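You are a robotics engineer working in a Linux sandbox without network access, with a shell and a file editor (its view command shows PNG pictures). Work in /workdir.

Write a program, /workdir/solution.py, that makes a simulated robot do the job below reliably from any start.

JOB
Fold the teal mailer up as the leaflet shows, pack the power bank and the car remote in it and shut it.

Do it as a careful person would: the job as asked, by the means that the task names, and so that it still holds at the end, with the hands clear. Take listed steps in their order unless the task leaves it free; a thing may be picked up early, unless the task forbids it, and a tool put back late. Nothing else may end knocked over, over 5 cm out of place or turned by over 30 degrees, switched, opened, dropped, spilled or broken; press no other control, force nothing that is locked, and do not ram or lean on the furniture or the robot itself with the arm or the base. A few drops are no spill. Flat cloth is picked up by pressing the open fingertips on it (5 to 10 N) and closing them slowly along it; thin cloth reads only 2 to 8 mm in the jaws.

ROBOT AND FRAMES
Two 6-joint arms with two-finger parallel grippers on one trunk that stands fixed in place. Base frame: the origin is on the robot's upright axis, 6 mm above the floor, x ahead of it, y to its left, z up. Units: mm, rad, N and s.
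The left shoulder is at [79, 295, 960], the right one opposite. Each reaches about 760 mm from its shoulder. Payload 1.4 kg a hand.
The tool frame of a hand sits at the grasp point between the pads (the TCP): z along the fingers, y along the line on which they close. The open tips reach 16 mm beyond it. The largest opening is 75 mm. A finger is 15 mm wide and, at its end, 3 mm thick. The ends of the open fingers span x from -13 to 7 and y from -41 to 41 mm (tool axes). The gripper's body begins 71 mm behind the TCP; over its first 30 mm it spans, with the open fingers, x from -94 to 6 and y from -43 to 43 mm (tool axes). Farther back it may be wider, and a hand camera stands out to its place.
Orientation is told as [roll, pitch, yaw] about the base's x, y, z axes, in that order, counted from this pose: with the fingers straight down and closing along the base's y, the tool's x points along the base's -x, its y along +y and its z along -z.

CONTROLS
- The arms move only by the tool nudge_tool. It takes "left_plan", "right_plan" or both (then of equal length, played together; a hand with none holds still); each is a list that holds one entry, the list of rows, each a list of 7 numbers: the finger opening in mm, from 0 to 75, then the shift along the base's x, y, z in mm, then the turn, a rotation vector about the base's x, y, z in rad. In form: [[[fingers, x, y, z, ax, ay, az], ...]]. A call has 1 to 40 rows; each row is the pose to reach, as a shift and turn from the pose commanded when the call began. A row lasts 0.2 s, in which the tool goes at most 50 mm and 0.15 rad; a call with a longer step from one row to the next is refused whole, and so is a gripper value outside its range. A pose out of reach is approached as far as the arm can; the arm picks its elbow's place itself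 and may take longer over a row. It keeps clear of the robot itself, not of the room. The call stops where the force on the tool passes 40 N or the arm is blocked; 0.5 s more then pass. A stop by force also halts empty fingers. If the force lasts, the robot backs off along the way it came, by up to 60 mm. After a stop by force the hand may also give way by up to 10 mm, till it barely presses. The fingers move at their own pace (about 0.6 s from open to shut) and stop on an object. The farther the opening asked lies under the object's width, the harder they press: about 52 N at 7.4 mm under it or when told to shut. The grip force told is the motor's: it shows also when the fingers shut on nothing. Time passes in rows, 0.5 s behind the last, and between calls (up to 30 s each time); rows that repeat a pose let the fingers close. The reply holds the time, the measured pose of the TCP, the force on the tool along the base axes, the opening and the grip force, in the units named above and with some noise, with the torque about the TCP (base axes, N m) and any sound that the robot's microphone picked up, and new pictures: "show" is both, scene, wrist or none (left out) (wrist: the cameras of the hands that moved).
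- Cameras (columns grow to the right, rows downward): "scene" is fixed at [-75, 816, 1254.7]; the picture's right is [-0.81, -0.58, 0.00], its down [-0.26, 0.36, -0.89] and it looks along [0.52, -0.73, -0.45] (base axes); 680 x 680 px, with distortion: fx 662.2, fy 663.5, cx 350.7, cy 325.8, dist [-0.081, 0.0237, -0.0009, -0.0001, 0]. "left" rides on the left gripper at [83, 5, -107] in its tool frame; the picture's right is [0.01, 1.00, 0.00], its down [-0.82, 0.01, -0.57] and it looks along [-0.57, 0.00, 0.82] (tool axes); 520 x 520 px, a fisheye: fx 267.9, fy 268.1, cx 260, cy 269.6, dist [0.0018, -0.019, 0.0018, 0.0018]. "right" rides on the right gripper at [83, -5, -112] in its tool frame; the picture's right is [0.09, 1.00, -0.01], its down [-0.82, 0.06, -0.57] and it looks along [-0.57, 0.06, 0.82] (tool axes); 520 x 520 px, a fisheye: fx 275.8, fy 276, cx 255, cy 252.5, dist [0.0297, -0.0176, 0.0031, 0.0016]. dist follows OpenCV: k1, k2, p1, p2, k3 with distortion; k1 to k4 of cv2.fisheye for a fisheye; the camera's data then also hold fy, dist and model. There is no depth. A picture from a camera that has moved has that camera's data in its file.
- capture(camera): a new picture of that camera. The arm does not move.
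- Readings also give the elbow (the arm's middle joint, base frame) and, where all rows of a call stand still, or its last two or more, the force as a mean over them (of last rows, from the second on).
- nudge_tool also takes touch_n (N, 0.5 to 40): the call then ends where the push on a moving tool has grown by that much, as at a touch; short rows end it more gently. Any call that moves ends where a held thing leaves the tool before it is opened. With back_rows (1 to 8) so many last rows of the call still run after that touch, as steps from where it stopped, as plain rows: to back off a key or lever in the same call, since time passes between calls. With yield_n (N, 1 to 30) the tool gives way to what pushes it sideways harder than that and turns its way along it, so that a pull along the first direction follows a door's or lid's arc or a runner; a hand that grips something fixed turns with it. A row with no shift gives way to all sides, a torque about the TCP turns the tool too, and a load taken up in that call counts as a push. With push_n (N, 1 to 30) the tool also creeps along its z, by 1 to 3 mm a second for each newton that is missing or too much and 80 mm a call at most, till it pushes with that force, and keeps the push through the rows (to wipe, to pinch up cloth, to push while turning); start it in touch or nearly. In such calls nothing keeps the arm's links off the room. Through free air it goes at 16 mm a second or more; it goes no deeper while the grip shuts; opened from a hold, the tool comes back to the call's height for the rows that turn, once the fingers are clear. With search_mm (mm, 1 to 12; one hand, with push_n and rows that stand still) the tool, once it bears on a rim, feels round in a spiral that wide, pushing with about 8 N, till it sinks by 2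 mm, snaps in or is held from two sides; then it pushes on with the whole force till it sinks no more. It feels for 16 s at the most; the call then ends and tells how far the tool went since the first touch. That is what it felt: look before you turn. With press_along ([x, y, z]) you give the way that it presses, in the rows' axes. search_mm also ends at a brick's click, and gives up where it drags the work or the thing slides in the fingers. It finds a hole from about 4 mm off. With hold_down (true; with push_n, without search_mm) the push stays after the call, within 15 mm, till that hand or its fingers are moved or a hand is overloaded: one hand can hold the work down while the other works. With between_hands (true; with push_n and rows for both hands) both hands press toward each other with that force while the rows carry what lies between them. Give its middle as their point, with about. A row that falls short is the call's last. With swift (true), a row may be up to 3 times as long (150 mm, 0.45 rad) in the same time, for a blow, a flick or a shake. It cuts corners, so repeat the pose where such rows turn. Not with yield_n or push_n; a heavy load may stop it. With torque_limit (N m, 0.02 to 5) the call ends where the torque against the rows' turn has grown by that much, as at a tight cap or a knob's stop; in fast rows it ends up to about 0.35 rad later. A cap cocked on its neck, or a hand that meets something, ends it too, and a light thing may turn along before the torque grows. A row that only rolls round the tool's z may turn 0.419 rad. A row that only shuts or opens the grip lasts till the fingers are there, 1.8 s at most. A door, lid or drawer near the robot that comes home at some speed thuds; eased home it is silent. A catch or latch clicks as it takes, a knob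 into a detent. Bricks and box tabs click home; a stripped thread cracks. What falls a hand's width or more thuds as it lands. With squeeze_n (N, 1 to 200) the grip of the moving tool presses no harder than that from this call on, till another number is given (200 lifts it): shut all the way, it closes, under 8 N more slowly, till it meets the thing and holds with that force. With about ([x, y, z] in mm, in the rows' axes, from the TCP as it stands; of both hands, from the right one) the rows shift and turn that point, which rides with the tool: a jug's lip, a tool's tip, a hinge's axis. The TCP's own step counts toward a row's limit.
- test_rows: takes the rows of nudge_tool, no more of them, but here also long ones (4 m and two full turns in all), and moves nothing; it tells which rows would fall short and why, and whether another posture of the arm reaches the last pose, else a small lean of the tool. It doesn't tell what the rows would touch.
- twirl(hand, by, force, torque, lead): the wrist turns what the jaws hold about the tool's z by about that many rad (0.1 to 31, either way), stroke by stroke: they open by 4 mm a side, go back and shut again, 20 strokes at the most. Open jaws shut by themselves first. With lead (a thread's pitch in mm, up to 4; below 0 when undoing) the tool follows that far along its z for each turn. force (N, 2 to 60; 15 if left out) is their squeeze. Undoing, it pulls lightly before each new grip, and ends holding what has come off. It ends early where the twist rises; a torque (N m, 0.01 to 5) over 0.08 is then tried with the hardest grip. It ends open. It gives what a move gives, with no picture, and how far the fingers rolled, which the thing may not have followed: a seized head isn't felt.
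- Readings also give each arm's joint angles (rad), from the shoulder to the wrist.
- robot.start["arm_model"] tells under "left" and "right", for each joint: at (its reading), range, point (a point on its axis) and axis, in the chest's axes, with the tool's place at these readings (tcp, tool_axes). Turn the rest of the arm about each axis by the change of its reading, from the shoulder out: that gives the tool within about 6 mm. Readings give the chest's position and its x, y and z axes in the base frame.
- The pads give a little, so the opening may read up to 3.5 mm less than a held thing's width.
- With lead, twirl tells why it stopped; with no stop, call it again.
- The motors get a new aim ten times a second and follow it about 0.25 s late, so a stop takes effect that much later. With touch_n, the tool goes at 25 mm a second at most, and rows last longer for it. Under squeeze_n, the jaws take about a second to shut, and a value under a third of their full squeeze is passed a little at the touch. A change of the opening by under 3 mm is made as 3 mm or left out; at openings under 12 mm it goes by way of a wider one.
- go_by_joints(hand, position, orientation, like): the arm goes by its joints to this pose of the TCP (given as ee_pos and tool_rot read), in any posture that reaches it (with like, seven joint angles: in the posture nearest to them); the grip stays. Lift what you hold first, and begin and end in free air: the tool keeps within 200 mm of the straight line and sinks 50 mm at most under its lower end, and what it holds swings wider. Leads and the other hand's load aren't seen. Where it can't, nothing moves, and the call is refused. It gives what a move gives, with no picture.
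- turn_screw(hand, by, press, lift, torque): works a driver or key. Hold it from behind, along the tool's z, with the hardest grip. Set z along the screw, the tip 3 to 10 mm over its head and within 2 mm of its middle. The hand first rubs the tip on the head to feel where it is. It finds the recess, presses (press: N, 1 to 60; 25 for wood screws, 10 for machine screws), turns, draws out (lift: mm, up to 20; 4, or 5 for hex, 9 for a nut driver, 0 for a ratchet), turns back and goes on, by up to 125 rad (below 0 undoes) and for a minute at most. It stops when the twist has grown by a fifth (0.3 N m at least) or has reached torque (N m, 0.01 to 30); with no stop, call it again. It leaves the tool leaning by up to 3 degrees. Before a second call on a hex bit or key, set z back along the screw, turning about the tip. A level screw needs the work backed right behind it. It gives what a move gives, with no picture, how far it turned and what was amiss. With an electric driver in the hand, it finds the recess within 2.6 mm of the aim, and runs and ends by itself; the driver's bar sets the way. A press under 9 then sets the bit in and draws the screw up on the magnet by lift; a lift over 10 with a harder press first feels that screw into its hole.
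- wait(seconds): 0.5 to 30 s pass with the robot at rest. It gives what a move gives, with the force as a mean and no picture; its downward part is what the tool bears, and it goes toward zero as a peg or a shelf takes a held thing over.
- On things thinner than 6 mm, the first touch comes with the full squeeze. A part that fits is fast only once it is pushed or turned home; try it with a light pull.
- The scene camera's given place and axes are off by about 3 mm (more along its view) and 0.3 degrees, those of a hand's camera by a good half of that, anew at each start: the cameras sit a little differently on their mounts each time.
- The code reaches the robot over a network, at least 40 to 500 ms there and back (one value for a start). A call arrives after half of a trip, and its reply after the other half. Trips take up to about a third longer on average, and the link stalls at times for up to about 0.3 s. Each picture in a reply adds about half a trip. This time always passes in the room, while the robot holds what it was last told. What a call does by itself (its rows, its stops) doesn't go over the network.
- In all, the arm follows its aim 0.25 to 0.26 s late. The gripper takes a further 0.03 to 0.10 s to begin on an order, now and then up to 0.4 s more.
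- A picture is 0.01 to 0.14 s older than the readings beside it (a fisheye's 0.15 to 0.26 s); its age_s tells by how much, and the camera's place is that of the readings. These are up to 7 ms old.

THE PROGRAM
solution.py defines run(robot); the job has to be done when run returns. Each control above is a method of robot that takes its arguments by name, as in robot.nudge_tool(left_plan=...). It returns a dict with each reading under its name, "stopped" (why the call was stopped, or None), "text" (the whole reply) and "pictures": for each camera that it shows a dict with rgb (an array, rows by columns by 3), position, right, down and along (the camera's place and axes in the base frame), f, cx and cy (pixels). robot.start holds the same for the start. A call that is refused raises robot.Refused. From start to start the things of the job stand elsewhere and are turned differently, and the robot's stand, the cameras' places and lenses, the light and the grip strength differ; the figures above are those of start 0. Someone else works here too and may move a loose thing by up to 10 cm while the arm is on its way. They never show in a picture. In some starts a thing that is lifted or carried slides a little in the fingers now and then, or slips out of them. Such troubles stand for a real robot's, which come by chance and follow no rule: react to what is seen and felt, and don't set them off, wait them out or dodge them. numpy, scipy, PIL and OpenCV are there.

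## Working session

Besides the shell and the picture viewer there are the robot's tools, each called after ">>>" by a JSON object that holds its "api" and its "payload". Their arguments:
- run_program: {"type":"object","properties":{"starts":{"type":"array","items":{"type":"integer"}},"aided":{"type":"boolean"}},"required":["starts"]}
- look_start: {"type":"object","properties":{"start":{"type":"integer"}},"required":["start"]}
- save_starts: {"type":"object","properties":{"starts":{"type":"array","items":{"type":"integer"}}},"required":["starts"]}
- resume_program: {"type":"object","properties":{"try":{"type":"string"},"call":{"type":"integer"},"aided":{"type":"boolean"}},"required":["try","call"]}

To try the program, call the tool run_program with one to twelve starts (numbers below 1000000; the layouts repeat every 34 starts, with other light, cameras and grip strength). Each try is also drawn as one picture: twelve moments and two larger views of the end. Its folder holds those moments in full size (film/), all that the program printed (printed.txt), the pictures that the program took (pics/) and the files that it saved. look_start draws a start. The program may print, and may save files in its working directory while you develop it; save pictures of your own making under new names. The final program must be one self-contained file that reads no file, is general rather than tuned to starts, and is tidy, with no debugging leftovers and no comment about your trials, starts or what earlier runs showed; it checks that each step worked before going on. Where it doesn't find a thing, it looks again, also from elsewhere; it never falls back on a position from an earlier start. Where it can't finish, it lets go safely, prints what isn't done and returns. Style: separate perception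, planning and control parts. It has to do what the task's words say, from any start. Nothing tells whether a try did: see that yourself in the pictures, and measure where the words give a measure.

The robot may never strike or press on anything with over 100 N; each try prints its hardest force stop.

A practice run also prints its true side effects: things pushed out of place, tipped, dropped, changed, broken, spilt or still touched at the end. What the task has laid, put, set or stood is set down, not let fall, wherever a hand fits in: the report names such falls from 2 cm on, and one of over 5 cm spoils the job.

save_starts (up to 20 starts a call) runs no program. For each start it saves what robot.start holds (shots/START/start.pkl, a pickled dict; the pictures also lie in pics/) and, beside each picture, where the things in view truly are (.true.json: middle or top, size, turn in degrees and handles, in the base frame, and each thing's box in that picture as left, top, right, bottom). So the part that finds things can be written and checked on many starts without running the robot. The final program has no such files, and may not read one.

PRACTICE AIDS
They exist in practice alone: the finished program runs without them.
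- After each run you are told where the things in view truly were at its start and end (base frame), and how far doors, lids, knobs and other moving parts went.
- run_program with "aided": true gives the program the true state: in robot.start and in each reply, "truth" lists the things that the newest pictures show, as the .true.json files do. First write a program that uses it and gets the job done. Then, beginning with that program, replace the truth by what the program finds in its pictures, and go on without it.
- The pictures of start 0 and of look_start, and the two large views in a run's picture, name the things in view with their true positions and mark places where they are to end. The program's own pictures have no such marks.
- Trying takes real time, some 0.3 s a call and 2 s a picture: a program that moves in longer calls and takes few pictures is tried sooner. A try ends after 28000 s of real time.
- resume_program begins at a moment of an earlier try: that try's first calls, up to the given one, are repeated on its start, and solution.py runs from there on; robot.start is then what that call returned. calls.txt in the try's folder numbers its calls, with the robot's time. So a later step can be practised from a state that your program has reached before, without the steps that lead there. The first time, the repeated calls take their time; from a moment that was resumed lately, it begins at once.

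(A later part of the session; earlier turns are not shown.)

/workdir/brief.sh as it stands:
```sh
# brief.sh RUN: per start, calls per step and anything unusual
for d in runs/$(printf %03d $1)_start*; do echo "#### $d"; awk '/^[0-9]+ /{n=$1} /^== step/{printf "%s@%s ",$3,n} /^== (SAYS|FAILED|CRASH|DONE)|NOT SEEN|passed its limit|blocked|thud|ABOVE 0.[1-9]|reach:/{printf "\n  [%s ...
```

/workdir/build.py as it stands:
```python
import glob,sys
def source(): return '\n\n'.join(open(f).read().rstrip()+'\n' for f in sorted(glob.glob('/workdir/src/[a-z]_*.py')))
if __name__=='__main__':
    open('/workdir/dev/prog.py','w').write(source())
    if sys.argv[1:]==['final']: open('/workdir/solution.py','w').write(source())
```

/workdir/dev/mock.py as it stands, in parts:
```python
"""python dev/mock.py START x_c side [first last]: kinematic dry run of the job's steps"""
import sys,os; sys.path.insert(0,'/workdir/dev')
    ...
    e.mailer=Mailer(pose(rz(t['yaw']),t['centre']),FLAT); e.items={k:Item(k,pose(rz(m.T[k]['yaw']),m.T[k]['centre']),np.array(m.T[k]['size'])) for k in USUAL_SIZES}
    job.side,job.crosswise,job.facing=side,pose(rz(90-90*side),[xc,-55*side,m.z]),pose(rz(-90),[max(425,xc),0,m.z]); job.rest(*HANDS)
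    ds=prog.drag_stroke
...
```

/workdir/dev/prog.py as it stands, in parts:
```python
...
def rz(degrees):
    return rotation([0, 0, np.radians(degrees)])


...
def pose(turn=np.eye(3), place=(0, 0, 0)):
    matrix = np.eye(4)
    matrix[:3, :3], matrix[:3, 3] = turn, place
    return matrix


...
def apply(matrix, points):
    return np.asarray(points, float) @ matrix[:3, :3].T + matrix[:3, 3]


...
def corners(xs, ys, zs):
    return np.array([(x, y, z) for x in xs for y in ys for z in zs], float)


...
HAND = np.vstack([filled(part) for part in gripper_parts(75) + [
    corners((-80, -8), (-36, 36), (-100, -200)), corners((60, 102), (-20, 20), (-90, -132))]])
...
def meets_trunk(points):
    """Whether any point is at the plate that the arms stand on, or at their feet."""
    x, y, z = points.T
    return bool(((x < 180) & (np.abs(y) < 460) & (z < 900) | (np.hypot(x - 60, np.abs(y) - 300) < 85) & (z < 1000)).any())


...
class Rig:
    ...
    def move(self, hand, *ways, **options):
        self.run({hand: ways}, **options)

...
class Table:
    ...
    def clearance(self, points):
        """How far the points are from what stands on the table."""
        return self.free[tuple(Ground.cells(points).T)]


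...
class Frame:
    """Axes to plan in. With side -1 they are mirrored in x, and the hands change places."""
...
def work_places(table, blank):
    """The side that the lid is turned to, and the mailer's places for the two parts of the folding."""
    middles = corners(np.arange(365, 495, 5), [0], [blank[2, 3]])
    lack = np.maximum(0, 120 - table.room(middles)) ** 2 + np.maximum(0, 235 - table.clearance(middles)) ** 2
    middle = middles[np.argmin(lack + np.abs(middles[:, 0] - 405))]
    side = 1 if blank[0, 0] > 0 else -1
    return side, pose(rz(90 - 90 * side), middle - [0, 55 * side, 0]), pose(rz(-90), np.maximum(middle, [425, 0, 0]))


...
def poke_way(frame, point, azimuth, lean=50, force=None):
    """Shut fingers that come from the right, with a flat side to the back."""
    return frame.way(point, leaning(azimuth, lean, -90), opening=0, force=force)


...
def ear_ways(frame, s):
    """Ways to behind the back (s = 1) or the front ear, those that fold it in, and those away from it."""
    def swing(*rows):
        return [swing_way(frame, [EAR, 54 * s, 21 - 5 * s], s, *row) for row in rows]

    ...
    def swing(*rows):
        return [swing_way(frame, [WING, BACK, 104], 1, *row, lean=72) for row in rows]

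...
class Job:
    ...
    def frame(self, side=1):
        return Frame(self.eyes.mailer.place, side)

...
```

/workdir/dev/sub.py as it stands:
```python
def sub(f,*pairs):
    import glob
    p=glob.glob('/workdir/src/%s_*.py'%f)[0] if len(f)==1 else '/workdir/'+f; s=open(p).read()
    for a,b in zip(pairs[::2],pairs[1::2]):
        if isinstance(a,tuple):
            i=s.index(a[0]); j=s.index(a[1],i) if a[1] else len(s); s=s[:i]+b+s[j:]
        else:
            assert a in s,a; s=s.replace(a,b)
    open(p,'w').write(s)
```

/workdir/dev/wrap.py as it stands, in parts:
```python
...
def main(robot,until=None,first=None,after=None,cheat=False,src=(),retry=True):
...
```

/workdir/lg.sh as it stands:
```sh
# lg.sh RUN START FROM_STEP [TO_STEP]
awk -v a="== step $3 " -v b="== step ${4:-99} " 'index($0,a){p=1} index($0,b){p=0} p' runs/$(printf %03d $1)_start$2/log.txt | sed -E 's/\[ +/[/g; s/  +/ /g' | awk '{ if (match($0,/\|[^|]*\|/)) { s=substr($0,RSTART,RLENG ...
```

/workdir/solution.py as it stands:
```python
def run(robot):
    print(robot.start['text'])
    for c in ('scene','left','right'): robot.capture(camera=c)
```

```bash
cd /workdir && python3 - <<'E'
import sys; sys.path.insert(0,'dev')
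from sub import sub
sub('f','''    """The side that the lid is turned to, and the mailer's places for the two parts of the folding."""
''','''    """The side that the lid is turned to, and the mailer's places for the two parts of the folding.

    In the second, the box is turned and shifted a little if that gives the wrists room at its back corners.
    """
''','''    return side, pose(rz(90 - 90 * side), middle - [0, 55 * side, 0]), pose(rz(-90), np.maximum(middle, [425, 0, 0]))
''','''    facing = max((pose(rz(-90 - turn), [max(middle[0], 425), 5 * turn, middle[2]]) for turn in (0, 3, -3, 6, -6)),
                 key=lambda place: min(85, *table.clearance(apply(place, corners((-300, 300), [75], [0])))))
    return side, pose(rz(90 - 90 * side), middle - [0, 55 * side, 0]), facing
''')
sub('dev/mock.py','''pose(rz(-90),[max(425,xc),0,m.z])''','''pose(rz(-90-float(os.environ.get('TU',0))),[max(425,xc),5*float(os.environ.get('TU',0)),m.z])''')
E
python3 build.py; python3 dev/t22.py | head -8; for s in 1 -1; do for t in 0 6; do echo "side $s turn $t"; TU=$t LF=1 NF=1 python3 dev/mock.py 32 405 $s ; done; done; TU=-6 NF=1 python3 dev/mock.py 32 405 1
```

```text
([246.0, 1.0], 32, 758606, 1, 405, [425.0, 30.0], -96)
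([253.0, 4.0], 32, 780, 1, 405, [425.0, 30.0], -96)
([41.0, 300.0], 9, 43, 1, 440, [440.0, 0.0], -90)
([65.0, 256.0], 15, 933, -1, 405, [425.0, 0.0], -90)
([67.0, 264.0], 15, 15, -1, 405, [425.0, 0.0], -90)
([254.0, 69.0], 8, 892, -1, 405, [425.0, 0.0], -90)
([257.0, 72.0], 8, 8, -1, 405, [425.0, 0.0], -90)
([75.0, 316.0], 11, 113, -1, 405, [425.0, 0.0], -90)
side 1 turn 0
calls 262 time 640 fold_front+13 hands near -25; fold_back+10 hands near -26; fold_back+13 hands near -29; fold_ears+7 r stand -10; fold_ears+8 r stand -23; raise_side+7 r stand -45; raise_side+8 r stand -52; right_back+5 r stand 8; right_back+7 r stand -57; right_back+8 r stand -2; put_in+4 leant 14; put_in+4 right OUT OF REACH 999; fold_against+9 r stand -7; fold_against+11 r stand -60
side 1 turn 6
calls 262 time 641 fold_front+13 hands near -25; fold_back+10 hands near -26; fold_back+13 hands near -29; fold_ears+7 r stand -48; fold_ears+8 r stand -54; fold_ears+7 pushed 24; right_back+5 leant 4; right_back+5 r stand -35; right_back+8 r stand -45; put_in+4 leant 2; put_in+4 right OUT OF REACH 999; fold_flaps+7 leant 7; fold_flaps+22 leant 4; catch_tuck+5 leant 2
side -1 turn 0
calls 262 time 640 lay_crosswise+11 hands near -35; fold_front+13 hands near -25; fold_back+10 hands near -26; fold_back+13 hands near -29; fold_ears+7 r stand -10; fold_ears+8 r stand -23; raise_side+7 r stand -45; raise_side+8 r stand -52; right_back+5 r stand 8; right_back+7 r stand -57; right_back+8 r stand -2; put_in+4 leant 14; put_in+4 right OUT OF REACH 999; fold_against+9 r stand -7; fold_against+11 r stand -60
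side -1 turn 6
calls 262 time 641 lay_crosswise+11 hands near -35; fold_front+13 hands near -25; fold_back+10 hands near -26; fold_back+13 hands near -29; fold_ears+7 r stand -48; fold_ears+8 r stand -54; fold_ears+7 pushed 24; right_back+5 r stand -35; right_back+8 r stand -45; right_back+5 leant 4; put_in+4 leant 2; put_in+4 right OUT OF REACH 999; fold_flaps+7 leant 7; fold_flaps+22 leant 4; catch_tuck+5 leant 2
calls 263 time 644 fold_front+13 hands near -25; fold_back+10 hands near -26; fold_back+13 hands near -29; fold_ears+7 pushed 24; right_back+5 leant 4; put_in+4 leant 25; put_in+4 right OUT OF REACH 999; fold_against+9 leant 7; fold_flaps+17 leant 2; fold_flaps+27 leant 7
```

```bash
cd /workdir && cat > dev/t23.py <<'E'
import sys; sys.path.insert(0,'/workdir/dev')
from wrap import *
def margin(w):
    k=-60
    while meets_trunk(apply(w.pose,HAND)+[k,0,0]): k+=3
    return -k
for t in (0,4,6):
    f=Frame(pose(rz(-90-t),[425,5*t,746]))
    print(t,[[margin(w) for w in ws] for ws in ear_ways(f,-1)])
E
python3 dev/t23.py; grep -h "let_go+2" runs/093*/log.txt runs/091*/log.txt | grep -o '|[^|]*|' | tr '\n' ' '; grep -c right_back runs/09[138]*/log.txt | grep -v ':0'
```

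```text
0 [[60, 0, 9], [27, 48, 60, 60, 60, 60, 60, 60, 60], [60, 60, 60, 60]]
4 [[48, -15, -6], [15, 33, 45, 60, 60, 60, 60, 60, 60], [60, 60, 60, 60]]
6 [[42, -24, -9], [9, 27, 39, 54, 60, 60, 60, 60, 60], [60, 60, 60, 60]]
|487 1 y-90| |489 0 y-90| |487 -6 y-89| |492 8 y-87| |427 5 y-90| |427 6 y-90| |429 7 y-92| |430 -6 y-93| |432 -7 y-90| |432 -7 y-90| |431 -8 y-90| |435 4 y-88| |425 -1 y-90| |426 0 y-90| |426 -5 y-91| |430 10 y-88| |427 7 y-90| |431 5 y-91| |434 11 y-90| |438 -2 y-92| |431 1 y-90| |435 3 y-89| |437 3 y-89| |442 10 y-86| |422 4 y-90| |426 3 y-91| |427 6 y-90| |429 -8 y-91| |422 1 y-90| |424 1 y-90| |424 8 y-90| |426 -10 y-90| |436 0 y-90| |437 0 y-91| |438 3 y-91| |438 -9 y-93| |418 8 y-89| |419 8 y-89| |420 11 y-89| |426 1 y-91| |429 2 y-90| |432 2 y-90| |431 3 y-90| |434 -13 y-91| |426 10 y-90| |428 9 y-90| |430 12 y-90| |434 2 y-91| |433 6 y-90| |431 6 y-90| |432 8 y-89| |433 2 y-91| |452 -3 y-90| |451 -2 y-90| |451 -3 y-90| |454 11 y-90| |429 -1 y-91| |429 0 y-90| |426 3 y-91| |427 -8 y-91| |476 12 y-89| |482 14 y-88| |485 8 y-88| |489 23 y-87| |424 -6 y-90| |429 -2 y-89| |431 -3 y-89| |432 9 y-88| |430 1 y-91| |432 1 y-91| |432 5 y-90| |436 -15 y-90| |422 7 y-90| |422 6 y-90| |423 11 y-89| |421 -16 y-88| runs/091_start358/log.txt:4
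runs/091_start393/log.txt:4
runs/091_start428/log.txt:4
runs/091_start463/log.txt:4
runs/091_start499/log.txt:4
runs/091_start569/log.txt:4
runs/091_start604/log.txt:4
runs/091_start639/log.txt:4
runs/091_start675/log.txt:4
runs/093_start1014/log.txt:4
runs/093_start1044/log.txt:4
runs/093_start745/log.txt:4
runs/093_start780/log.txt:4
runs/093_start815/log.txt:4
runs/093_start821/log.txt:4
runs/093_start857/log.txt:4
runs/093_start892/log.txt:4
runs/093_start933/log.txt:4
runs/093_start974/log.txt:4
runs/098_start758606/log.txt:4
```

```bash
cd /workdir && python3 - <<'E'
import sys; sys.path.insert(0,'dev')
from sub import sub
sub('f','''poke_way(frame, [190, 100, 90], -10),
                 poke_way(frame, [165, 100, 55], -10)''','''poke_way(frame, [185, 100, 90], -17),
                 poke_way(frame, [165, 100, 55], -15)''',
'''poke_way(frame, [160, -105, 30], -20), *swing((-60, -20, 48))''','''poke_way(frame, [155, -103, 30], -11), *swing((-60, -15, 48))''',
'''poke_way(frame, [170, 82, 104], -10, 72)''','''poke_way(frame, [170, 82, 104], -14, 72)''',
'''5 * turn, middle[2]]) for turn in (0, 3, -3, 6, -6)),''','''5 * turn, middle[2]]) for turn in (0, 3, -3, 5, -5)),''')
sub('g','''                self.rig.move(frame.right, *[poke_way(frame, point, -14) for point in (
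                    [230, 0, 150], [220, 122, 90], [170, 122, 75], [92, 122, 80])])
''','''                self.rig.move(frame.right, *[poke_way(frame, point, azimuth) for *point, azimuth in (
                    (230, 0, 150, -14), (220, 122, 90, -20), (170, 122, 75, -18), (92, 122, 80, -14))])
''')
E
python3 build.py; python3 dev/t23.py; for t in 0 5; do TU=$t LF=1 NF=1 python3 dev/mock.py 32 405 1 ; done;  NF=1 python3 dev/mock.py 6 490 1;  NF=1 python3 dev/mock.py 6 490 -1; cat > solution.py <<'E'
import sys; sys.path.insert(0,'/workdir/dev')
from wrap import main
def run(robot): main(robot)
E
sed -i 's/|blocked|/|blocked|leant on|/' brief.sh
```

```text
0 [[60, 18, 15], [27, 48, 60, 60, 60, 60, 60, 60, 60], [60, 60, 60, 60]]
4 [[48, 0, 3], [15, 33, 45, 60, 60, 60, 60, 60, 60], [60, 60, 60, 60]]
6 [[42, -9, -3], [9, 27, 39, 54, 60, 60, 60, 60, 60], [60, 60, 60, 60]]
calls 262 time 640 fold_front+13 hands near -25; fold_back+10 hands near -26; fold_back+13 hands near -29; fold_ears+7 r stand -22; fold_ears+8 r stand -23; raise_side+7 r stand -45; raise_side+8 r stand -52; right_back+5 r stand -8; right_back+7 r stand -57; right_back+8 r stand -2; put_in+4 leant 14; put_in+4 right OUT OF REACH 999; fold_against+9 r stand -25; fold_against+11 r stand -60
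calls 262 time 641 fold_front+13 hands near -25; fold_back+10 hands near -26; fold_back+13 hands near -29; fold_ears+7 r stand -46; fold_ears+8 r stand -50; fold_ears+7 pushed 3; right_back+5 r stand -36; right_back+8 r stand -37; put_in+4 leant 4; put_in+4 right OUT OF REACH 999; fold_flaps+7 leant 4; fold_flaps+22 leant 2
calls 262 time 642 lay_crosswise+11 leant 10; lay_crosswise+12 leant 2; lift_flap+12 leant 2; lift_flap+14 leant 4; fold_front+13 hands near -25; fold_back+10 hands near -26; fold_back+13 hands near -29; right_back+5 leant 2; right_back+8 leant 4; look_into_box+4 leant 4; fold_against+9 leant 7; fold_against+11 leant 2; catch_tuck+5 leant 2
calls 262 time 646 lay_crosswise+8 leant 7; lay_crosswise+11 leant 7; lay_crosswise+12 leant 2; lay_crosswise+11 hands near -26; lift_flap+14 leant 4; fold_front+13 hands near -25; fold_back+10 hands near -26; fold_back+13 hands near -29; right_back+5 leant 2; right_back+8 leant 4; look_into_box+4 leant 4; fold_against+9 leant 7; fold_against+11 leant 2; catch_tuck+5 leant 2
```

```bash
cd /workdir && grep -A1 "can't take that pose" runs/08[5-9]*/log.txt runs/09*/log.txt | cut -c1-260; bash lg.sh 98 758606 8 9 | cut -c1-170 | tail -32
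```

```text
runs/086_start78/log.txt:   > 53 right hand out of reach, approached as far as the arm can: row 5 (row 5: the arm can't take that pose from this posture; short by 6.0 mm and 0.14 rad)
runs/086_start78/log.txt-53 survey+6 r e[  7 -26  -8] F[ 1 -2  1] o75/0 |449 126 y-61|
282 pick_up+4 l e[-1 -2 -2] F[0 0 -4] o35/56 
283 put_in+4 l e[0 -2 -1] F[-2 -2 0] o35/55 
284 put_in+5 l e[0 -2 -1] F[-1 -1 1] o35/55 
285 put_in+7 l e[0 0 0] F[1 0 0] o41/0 
286 put_in+8 l e[-1 0 -2] F[1 3 0] o41/0 
287 handle+19 l e[1 -1 -1] F[-2 -2 -2] o41/0 
288 examine_box+1 r e[0 -3 1] F[0 -1 1] o24/0 l e[-2 0 0] F[0 -1 0] o41/0 
 SEEN 0s [441.7 8.5] -89.2
291 look_into_box+3 l e[-2 1 -1] F[1 0 -1] o41/0 
292 look_into_box+4 r e[-1 0 0] F[2 -2 0] o24/0 
 COVERED 2768 ('power bank', array([466., -116., 7.]), -30, 0, [97.0, 57.0, 16.0]) ('car remote', array([-47., 4., 10.]), 89, 0, [72.0, 36.0, 16.0])
294 look_into_box+8 r e[2 -1 0] F[-1 2 0] o24/0 
295 look_into_box+9 l e[0 -1 -2] F[0 -3 -1] o41/0 r e[1 0 1] F[0 0 -1] o24/0 
296 reach_for+16 r e[-2 -1 0] F[-1 0 0] o75/0 
 ITEM power bank [336.1 -458.4] -119 [96.3 56.5] ([333.0, -458.0, 753.0], 61.0, [97.0, 57.0, 16.0], 0)
298 reach_for+16 r e[1 -1 1] F[0 0 1] o75/0 
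 ITEM power bank [336.4 -457.5] -119 [95.8 56.2] ([333.0, -458.0, 753.0], 61.0, [97.0, 57.0, 16.0], 0)
300 pick_up+1 r e[0 0 1] F[0 0 0] o75/0 
301 pick_up+2 r e[0 0 0] F[0 0 0] o56/55 
302 pick_up+4 r e[0 0 -1] F[1 2 -4] o56/55 
303 put_in+4 r e[1 -3 -2] F[0 1 -2] o56/55 
304 put_in+5 r e[0 1 1] F[1 -1 1] o56/55 |433 8 y-93|
305 put_in+7 r e[0 2 2] F[0 1 0] o62/0 |430 8 y-93|
306 put_in+8 r e[0 1 -1] F[-1 2 -1] o62/0 |430 8 y-94|
307 handle+19 r e[1 0 -1] F[0 0 1] o62/0 
308 examine_box+1 r e[1 -1 -2] F[0 0 0] o62/0 l e[1 0 0] F[0 0 1] o41/0 
 SEEN 0s [431.2 6. ] -93.4 tuck=5(13)
311 look_into_box+3 l e[-1 0 -1] F[1 0 -1] o41/0 
312 look_into_box+4 r e[-1 -2 1] F[3 -2 0] o62/0 
 COVERED 8148 ('power bank', array([19., 13., 10.]), 4, 0, [97.0, 57.0, 16.0]) ('car remote', array([-48., 6., 10.]), -88, 0, [72.0, 36.0, 16.0])
314 look_into_box+8 r e[0 -2 -3] F[-1 2 0] o62/0 
315 look_into_box+9 l e[1 0 0] F[1 -1 -2] o41/0 r e[0 0 0] F[-1 -2 -1] o62/0 
```

```bash
cd /workdir && cat solution.py && cat build.py && cat dev/wrap.py && cat brief.sh && wc -l src/*.py
```

```text
import sys; sys.path.insert(0,'/workdir/dev')
from wrap import main
def run(robot): main(robot)
import glob,sys
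def source(): return '\n\n'.join(open(f).read().rstrip()+'\n' for f in sorted(glob.glob('/workdir/src/[a-z]_*.py')))
if __name__=='__main__':
    open('/workdir/dev/prog.py','w').write(source())
    if sys.argv[1:]==['final']: open('/workdir/solution.py','w').write(source())
"""development wrapper: logs truth against estimates, saves state at step boundaries for resume"""
import prog, pickle, glob, os, sys, time, traceback, cam
from prog import *
np.set_printoptions(suppress=True,linewidth=200,precision=1)
NAMES={'front wall':'front','back wall':'back','lid':'lid','tuck flap':'tuck'}
for s_ in HANDS: NAMES.update({s_+' '+a:s_+' '+b for a,b in (('front ear','front ear'),('back ear','back ear'),('outer wall','outer'),('wall top','top'),('inner wall','inner'),('lid wing','wing'))})
def short(k): return ''.join(w[0] for w in k.split()) if ' ' in k else k
def _get(v):
    d={k:x for k,x in v.__dict__.items() if k not in ('rgb','strength','teal','clear')}; d['clear']=cv2.imencode('.png',v.clear)[1]; return d
def _set(v,d):
    _init(v,dict(d['lens'],rgb=cv2.imdecode(d['png'],1)),d['hand'],d['joints'],np.eye(4)); v.__dict__.update(d); v.clear=cv2.imdecode(d['clear'],0)
_init=View.__init__
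def _new(v,p,*a): _init(v,p,*a); v.lens={k:x for k,x in p.items() if k!='rgb'}; v.png=cv2.imencode('.png',p['rgb'])[1]
View.__init__,View.__getstate__,View.__setstate__=_new,_get,_set
def _copy(v):
    o=View.__new__(View); o.__dict__.update(v.__dict__); return o
View.__copy__=_copy
def readlog(f):
    o=[]
    with open(f,'rb') as f:
        while 1:
            try:o.append(pickle.load(f))
            except EOFError: return o
class Log: pass
D=Log(); D.n=0; D.ang={}; D.things={}; D.old={}; D.f=None
def say(*a): print(*a,file=D.f or sys.stdout,flush=True)
def keep(kind,*a):
    with open('keep.pkl','ab') as f: pickle.dump((kind,D.n,dict(D.ang),dict(D.things),*a),f)
class Spy:
    def __init__(s,robot): s.r=robot; s.start=dict(robot.start); s.Refused=robot.Refused; s.see(s.start)
    def see(s,r):
        for t in r.get('truth',[]):
            if 'now' in t: D.ang[NAMES[t['name'][12:]]]=t['now']
            else: D.things[t['name']]=t
    def __getattr__(s,k):
        def call(**a):
            r=getattr(s.r,k)(**a); D.n+=1; s.see(r)
            for l in r.get('text','').splitlines():
                if l.strip() and not re.match(r'(left|right)(_| joints allow|:| camera)|time|chest|truth|pic|taken|stops so far',l): say('   >',D.n,l[:170])
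            return r
        return call
def true_place():
    m=D.things['teal mailer']; return pose(rz(m['yaw']),m['centre'])
def state():
    m=D.things.get('teal mailer'); ch={k:v for k,v in D.ang.items() if abs(v-D.old.get(k,0))>1.5}; D.old.update(ch)
    return ('|%d %d y%d%s|'%(*m['centre'][:2],m['yaw'],' t%d'%m['tilt'] if m['tilt'] else '') if m else '')+' '.join('%s=%.0f'%(short(k),v) for k,v in ch.items())
def caller():
    f=sys._getframe(2)
    while f.f_code.co_name in ('move','run','look_from','rise','rest','tour','examine','<dictcomp>','<listcomp>','<lambda>'): f=f.f_back
    return '%s+%d'%(f.f_code.co_name,f.f_lineno-f.f_code.co_firstlineno)
_run=Rig.run
def spied(s,plans,*a,**k):
    try: _run(s,plans,*a,**k)
    finally:
        m=D.job.eyes.mailer; A=np.eye(3) if m is None else m.place[:3,:3].T; r=s.reply
        say(D.n,caller(),*['%s e%s F%s o%.0f/%.0f'%(h[0],(A@(apply(s.true_pose(h),tip())-apply(w[-1].pose,tip()))).round().astype(int),(A@r[h+'_force']).round().astype(int),r[h+'_opening'],r[h+'_grip_force']) for h,w in plans.items()],state(),*['tab %.1f %.1f'%(88.3+58*cos(o)+6.9*cos(o+t)+59*cos(o+t+i),58*sin(o)+6.9*sin(o+t)+59*sin(o+t+i)) for o,t,i in [[D.ang.get(h+' '+n,0) for n in ('outer','top','inner')] for h in list(plans)[:1]] if caller().startswith('latch')])
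        with open('ord.pkl','ab') as f: pickle.dump((r['time'],D.n,s.ordered,s.jaws,s.clicks,m,D.job.eyes.items,D.ang,D.things),f)
Rig.run=spied
_follow=Eyes.follow_mailer
def follow(s,views):
    worked=s.worked; before=s.mailer; t0=time.process_time(); ok=_follow(s,views); keep('follow',views,before,worked,s.mailer,ok,s.calibration.height)
    if D.ang:
        say('   SEEN' if ok else '   NOT SEEN','%.0fs'%(time.process_time()-t0),s.mailer.place[:2,3],'%.1f'%bearing(s.mailer.place[:,0]),*['%s=%.0f(%.0f)'%(short(k),v,D.ang.get(k,0)) for k,v in s.mailer.angles.items() if k in worked or abs(v-D.ang.get(k,0))>5])
        if D.cheat and (not ok or max(abs(v-D.ang.get(k,0)) for k,v in s.mailer.angles.items())>10):
            m=fit_mailer(views,Mailer(s.fix@true_place(),{**FLAT,**D.ang}),s.ON_TABLE,{},s.CLOSE); say('   CHEAT',m[2:]); m=m[0]
            s.mailer=Mailer(pose(rz(bearing(m.place[:,0])),[*m.place[:2,3],s.calibration.height]),m.angles); return True
    else: say('   SEEN' if ok else '   NOT SEEN',s.mailer.place[:2,3],'%.1f'%bearing(s.mailer.place[:,0]),*['%s=%.0f'%(short(k),v) for k,v in s.mailer.angles.items() if k in worked or abs(v-before.angles[k])>5])
    return ok
Eyes.follow_mailer=follow
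_map=Eyes.map_table
def map_table(s,views):
    try: _map(s,views)
    finally: keep('survey',views,s.mailer.place)
    if D.things: s.fix=s.mailer.place@inverse(true_place())
Eyes.map_table=map_table
_item=Eyes.sight_item
def sight_item(s,views,name,*a):
    ok=_item(s,views,name,*a); t=D.things.get(name); it=s.items.get(name)
    if len(views)<12: keep('item',views,name,s.mailer,ok,it)
    say('   ITEM',name,*((it.place[:2,3],round(bearing(it.place[:,0])),it.size[:2]) if ok else ['NOT SEEN']),t and (t['centre'],t['yaw'],t['size'],t['tilt']))
    return ok
Eyes.sight_item=sight_item
_cov=prog.covered_area
def cov(v,m):
    a=_cov(v,m); say('   COVERED',a,*[(k,apply(inverse(true_place()),t['centre']).round(),round(wrap(t['yaw']-D.things['teal mailer']['yaw'],180)),t['tilt'],t['size']) for k,t in D.things.items() if k in USUAL_SIZES]); return a
prog.covered_area=cov
_above=prog.teal_above
def above(*a):
    s=_above(*a); say('   ABOVE %.2f'%s); return s
prog.teal_above=above; prog.print=lambda *a: say('== SAYS',*a)
def main(robot,until=None,first=None,after=None,cheat=False,src=(),retry=True):
    D.cheat=cheat
    D.f=open('log.txt','w'); t0=time.process_time(); spy=Spy(robot); begin=0; start=os.getcwd().split('start')[-1]
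    if robot.start['time']>0:
        now=robot.start['time']; tm=lambda f:float(f.split('_')[-1][:-4]); dirs=['/workdir/runs/%03d_start%s'%(k,start) for k in src]
        f=max((f for d in dirs for f in glob.glob(d+'/state_*.pkl') if tm(f)<now+.1),key=tm)
        job,begin,D.n,D.ang,D.things=pickle.load(open(f,'rb')); g=job.rig; g.robot=spy
        later=[o for d in dirs if os.path.exists(d+'/ord.pkl') for o in readlog(d+'/ord.pkl') if tm(f)+.1<o[0]<now+.1]
        if later: _,D.n,g.ordered,g.jaws,g.clicks,job.eyes.mailer,job.eyes.items,D.ang,D.things=later[-1]; g.reply={**g.reply,**robot.start}; begin=99
    else: job=Job(spy)
    D.job=job; job.eyes.__dict__.setdefault('worked',{})
    try:
        for i,(name,step) in enumerate(job.steps()):
            if i<(begin if first is None else first): continue
            say('== step',i,name); job.persist(step) if retry else step()
            job.rig.robot=None; reply=job.rig.reply; job.rig.reply={k:v for k,v in reply.items() if k!='pictures'}
            pickle.dump((job,i+1,D.n,D.ang,D.things),open('state_%d_%d_%.1f.pkl'%(i+1,D.n,reply['time']),'wb')); job.rig.robot=spy
            if i==until: break
        if after: after(job)
        elif until is None: job.retreat()
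        say('== DONE')
    except Trouble as e: say('== FAILED',type(e).__name__,e)
    except Exception: say('== CRASH',traceback.format_exc())
    say('cpu %.0f'%(time.process_time()-t0),{short(k):round(v) for k,v in D.ang.items()})
# brief.sh RUN: per start, calls per step and anything unusual
for d in runs/$(printf %03d $1)_start*; do echo "#### $d"; awk '/^[0-9]+ /{n=$1} /^== step/{printf "%s@%s ",$3,n} /^== (SAYS|FAILED|CRASH|DONE)|NOT SEEN|passed its limit|blocked|leant on|thud|ABOVE 0.[1-9]|reach:/{printf "\n  [%s] %s\n",n,substr($0,1,130)}' $d/log.txt | grep -v '^$'; done
  127 src/a_geometry.py
  160 src/b_shapes.py
  200 src/c_control.py
  397 src/d_perception.py
   91 src/e_eyes.py
  405 src/f_planning.py
  583 src/g_job.py
 1963 total
```

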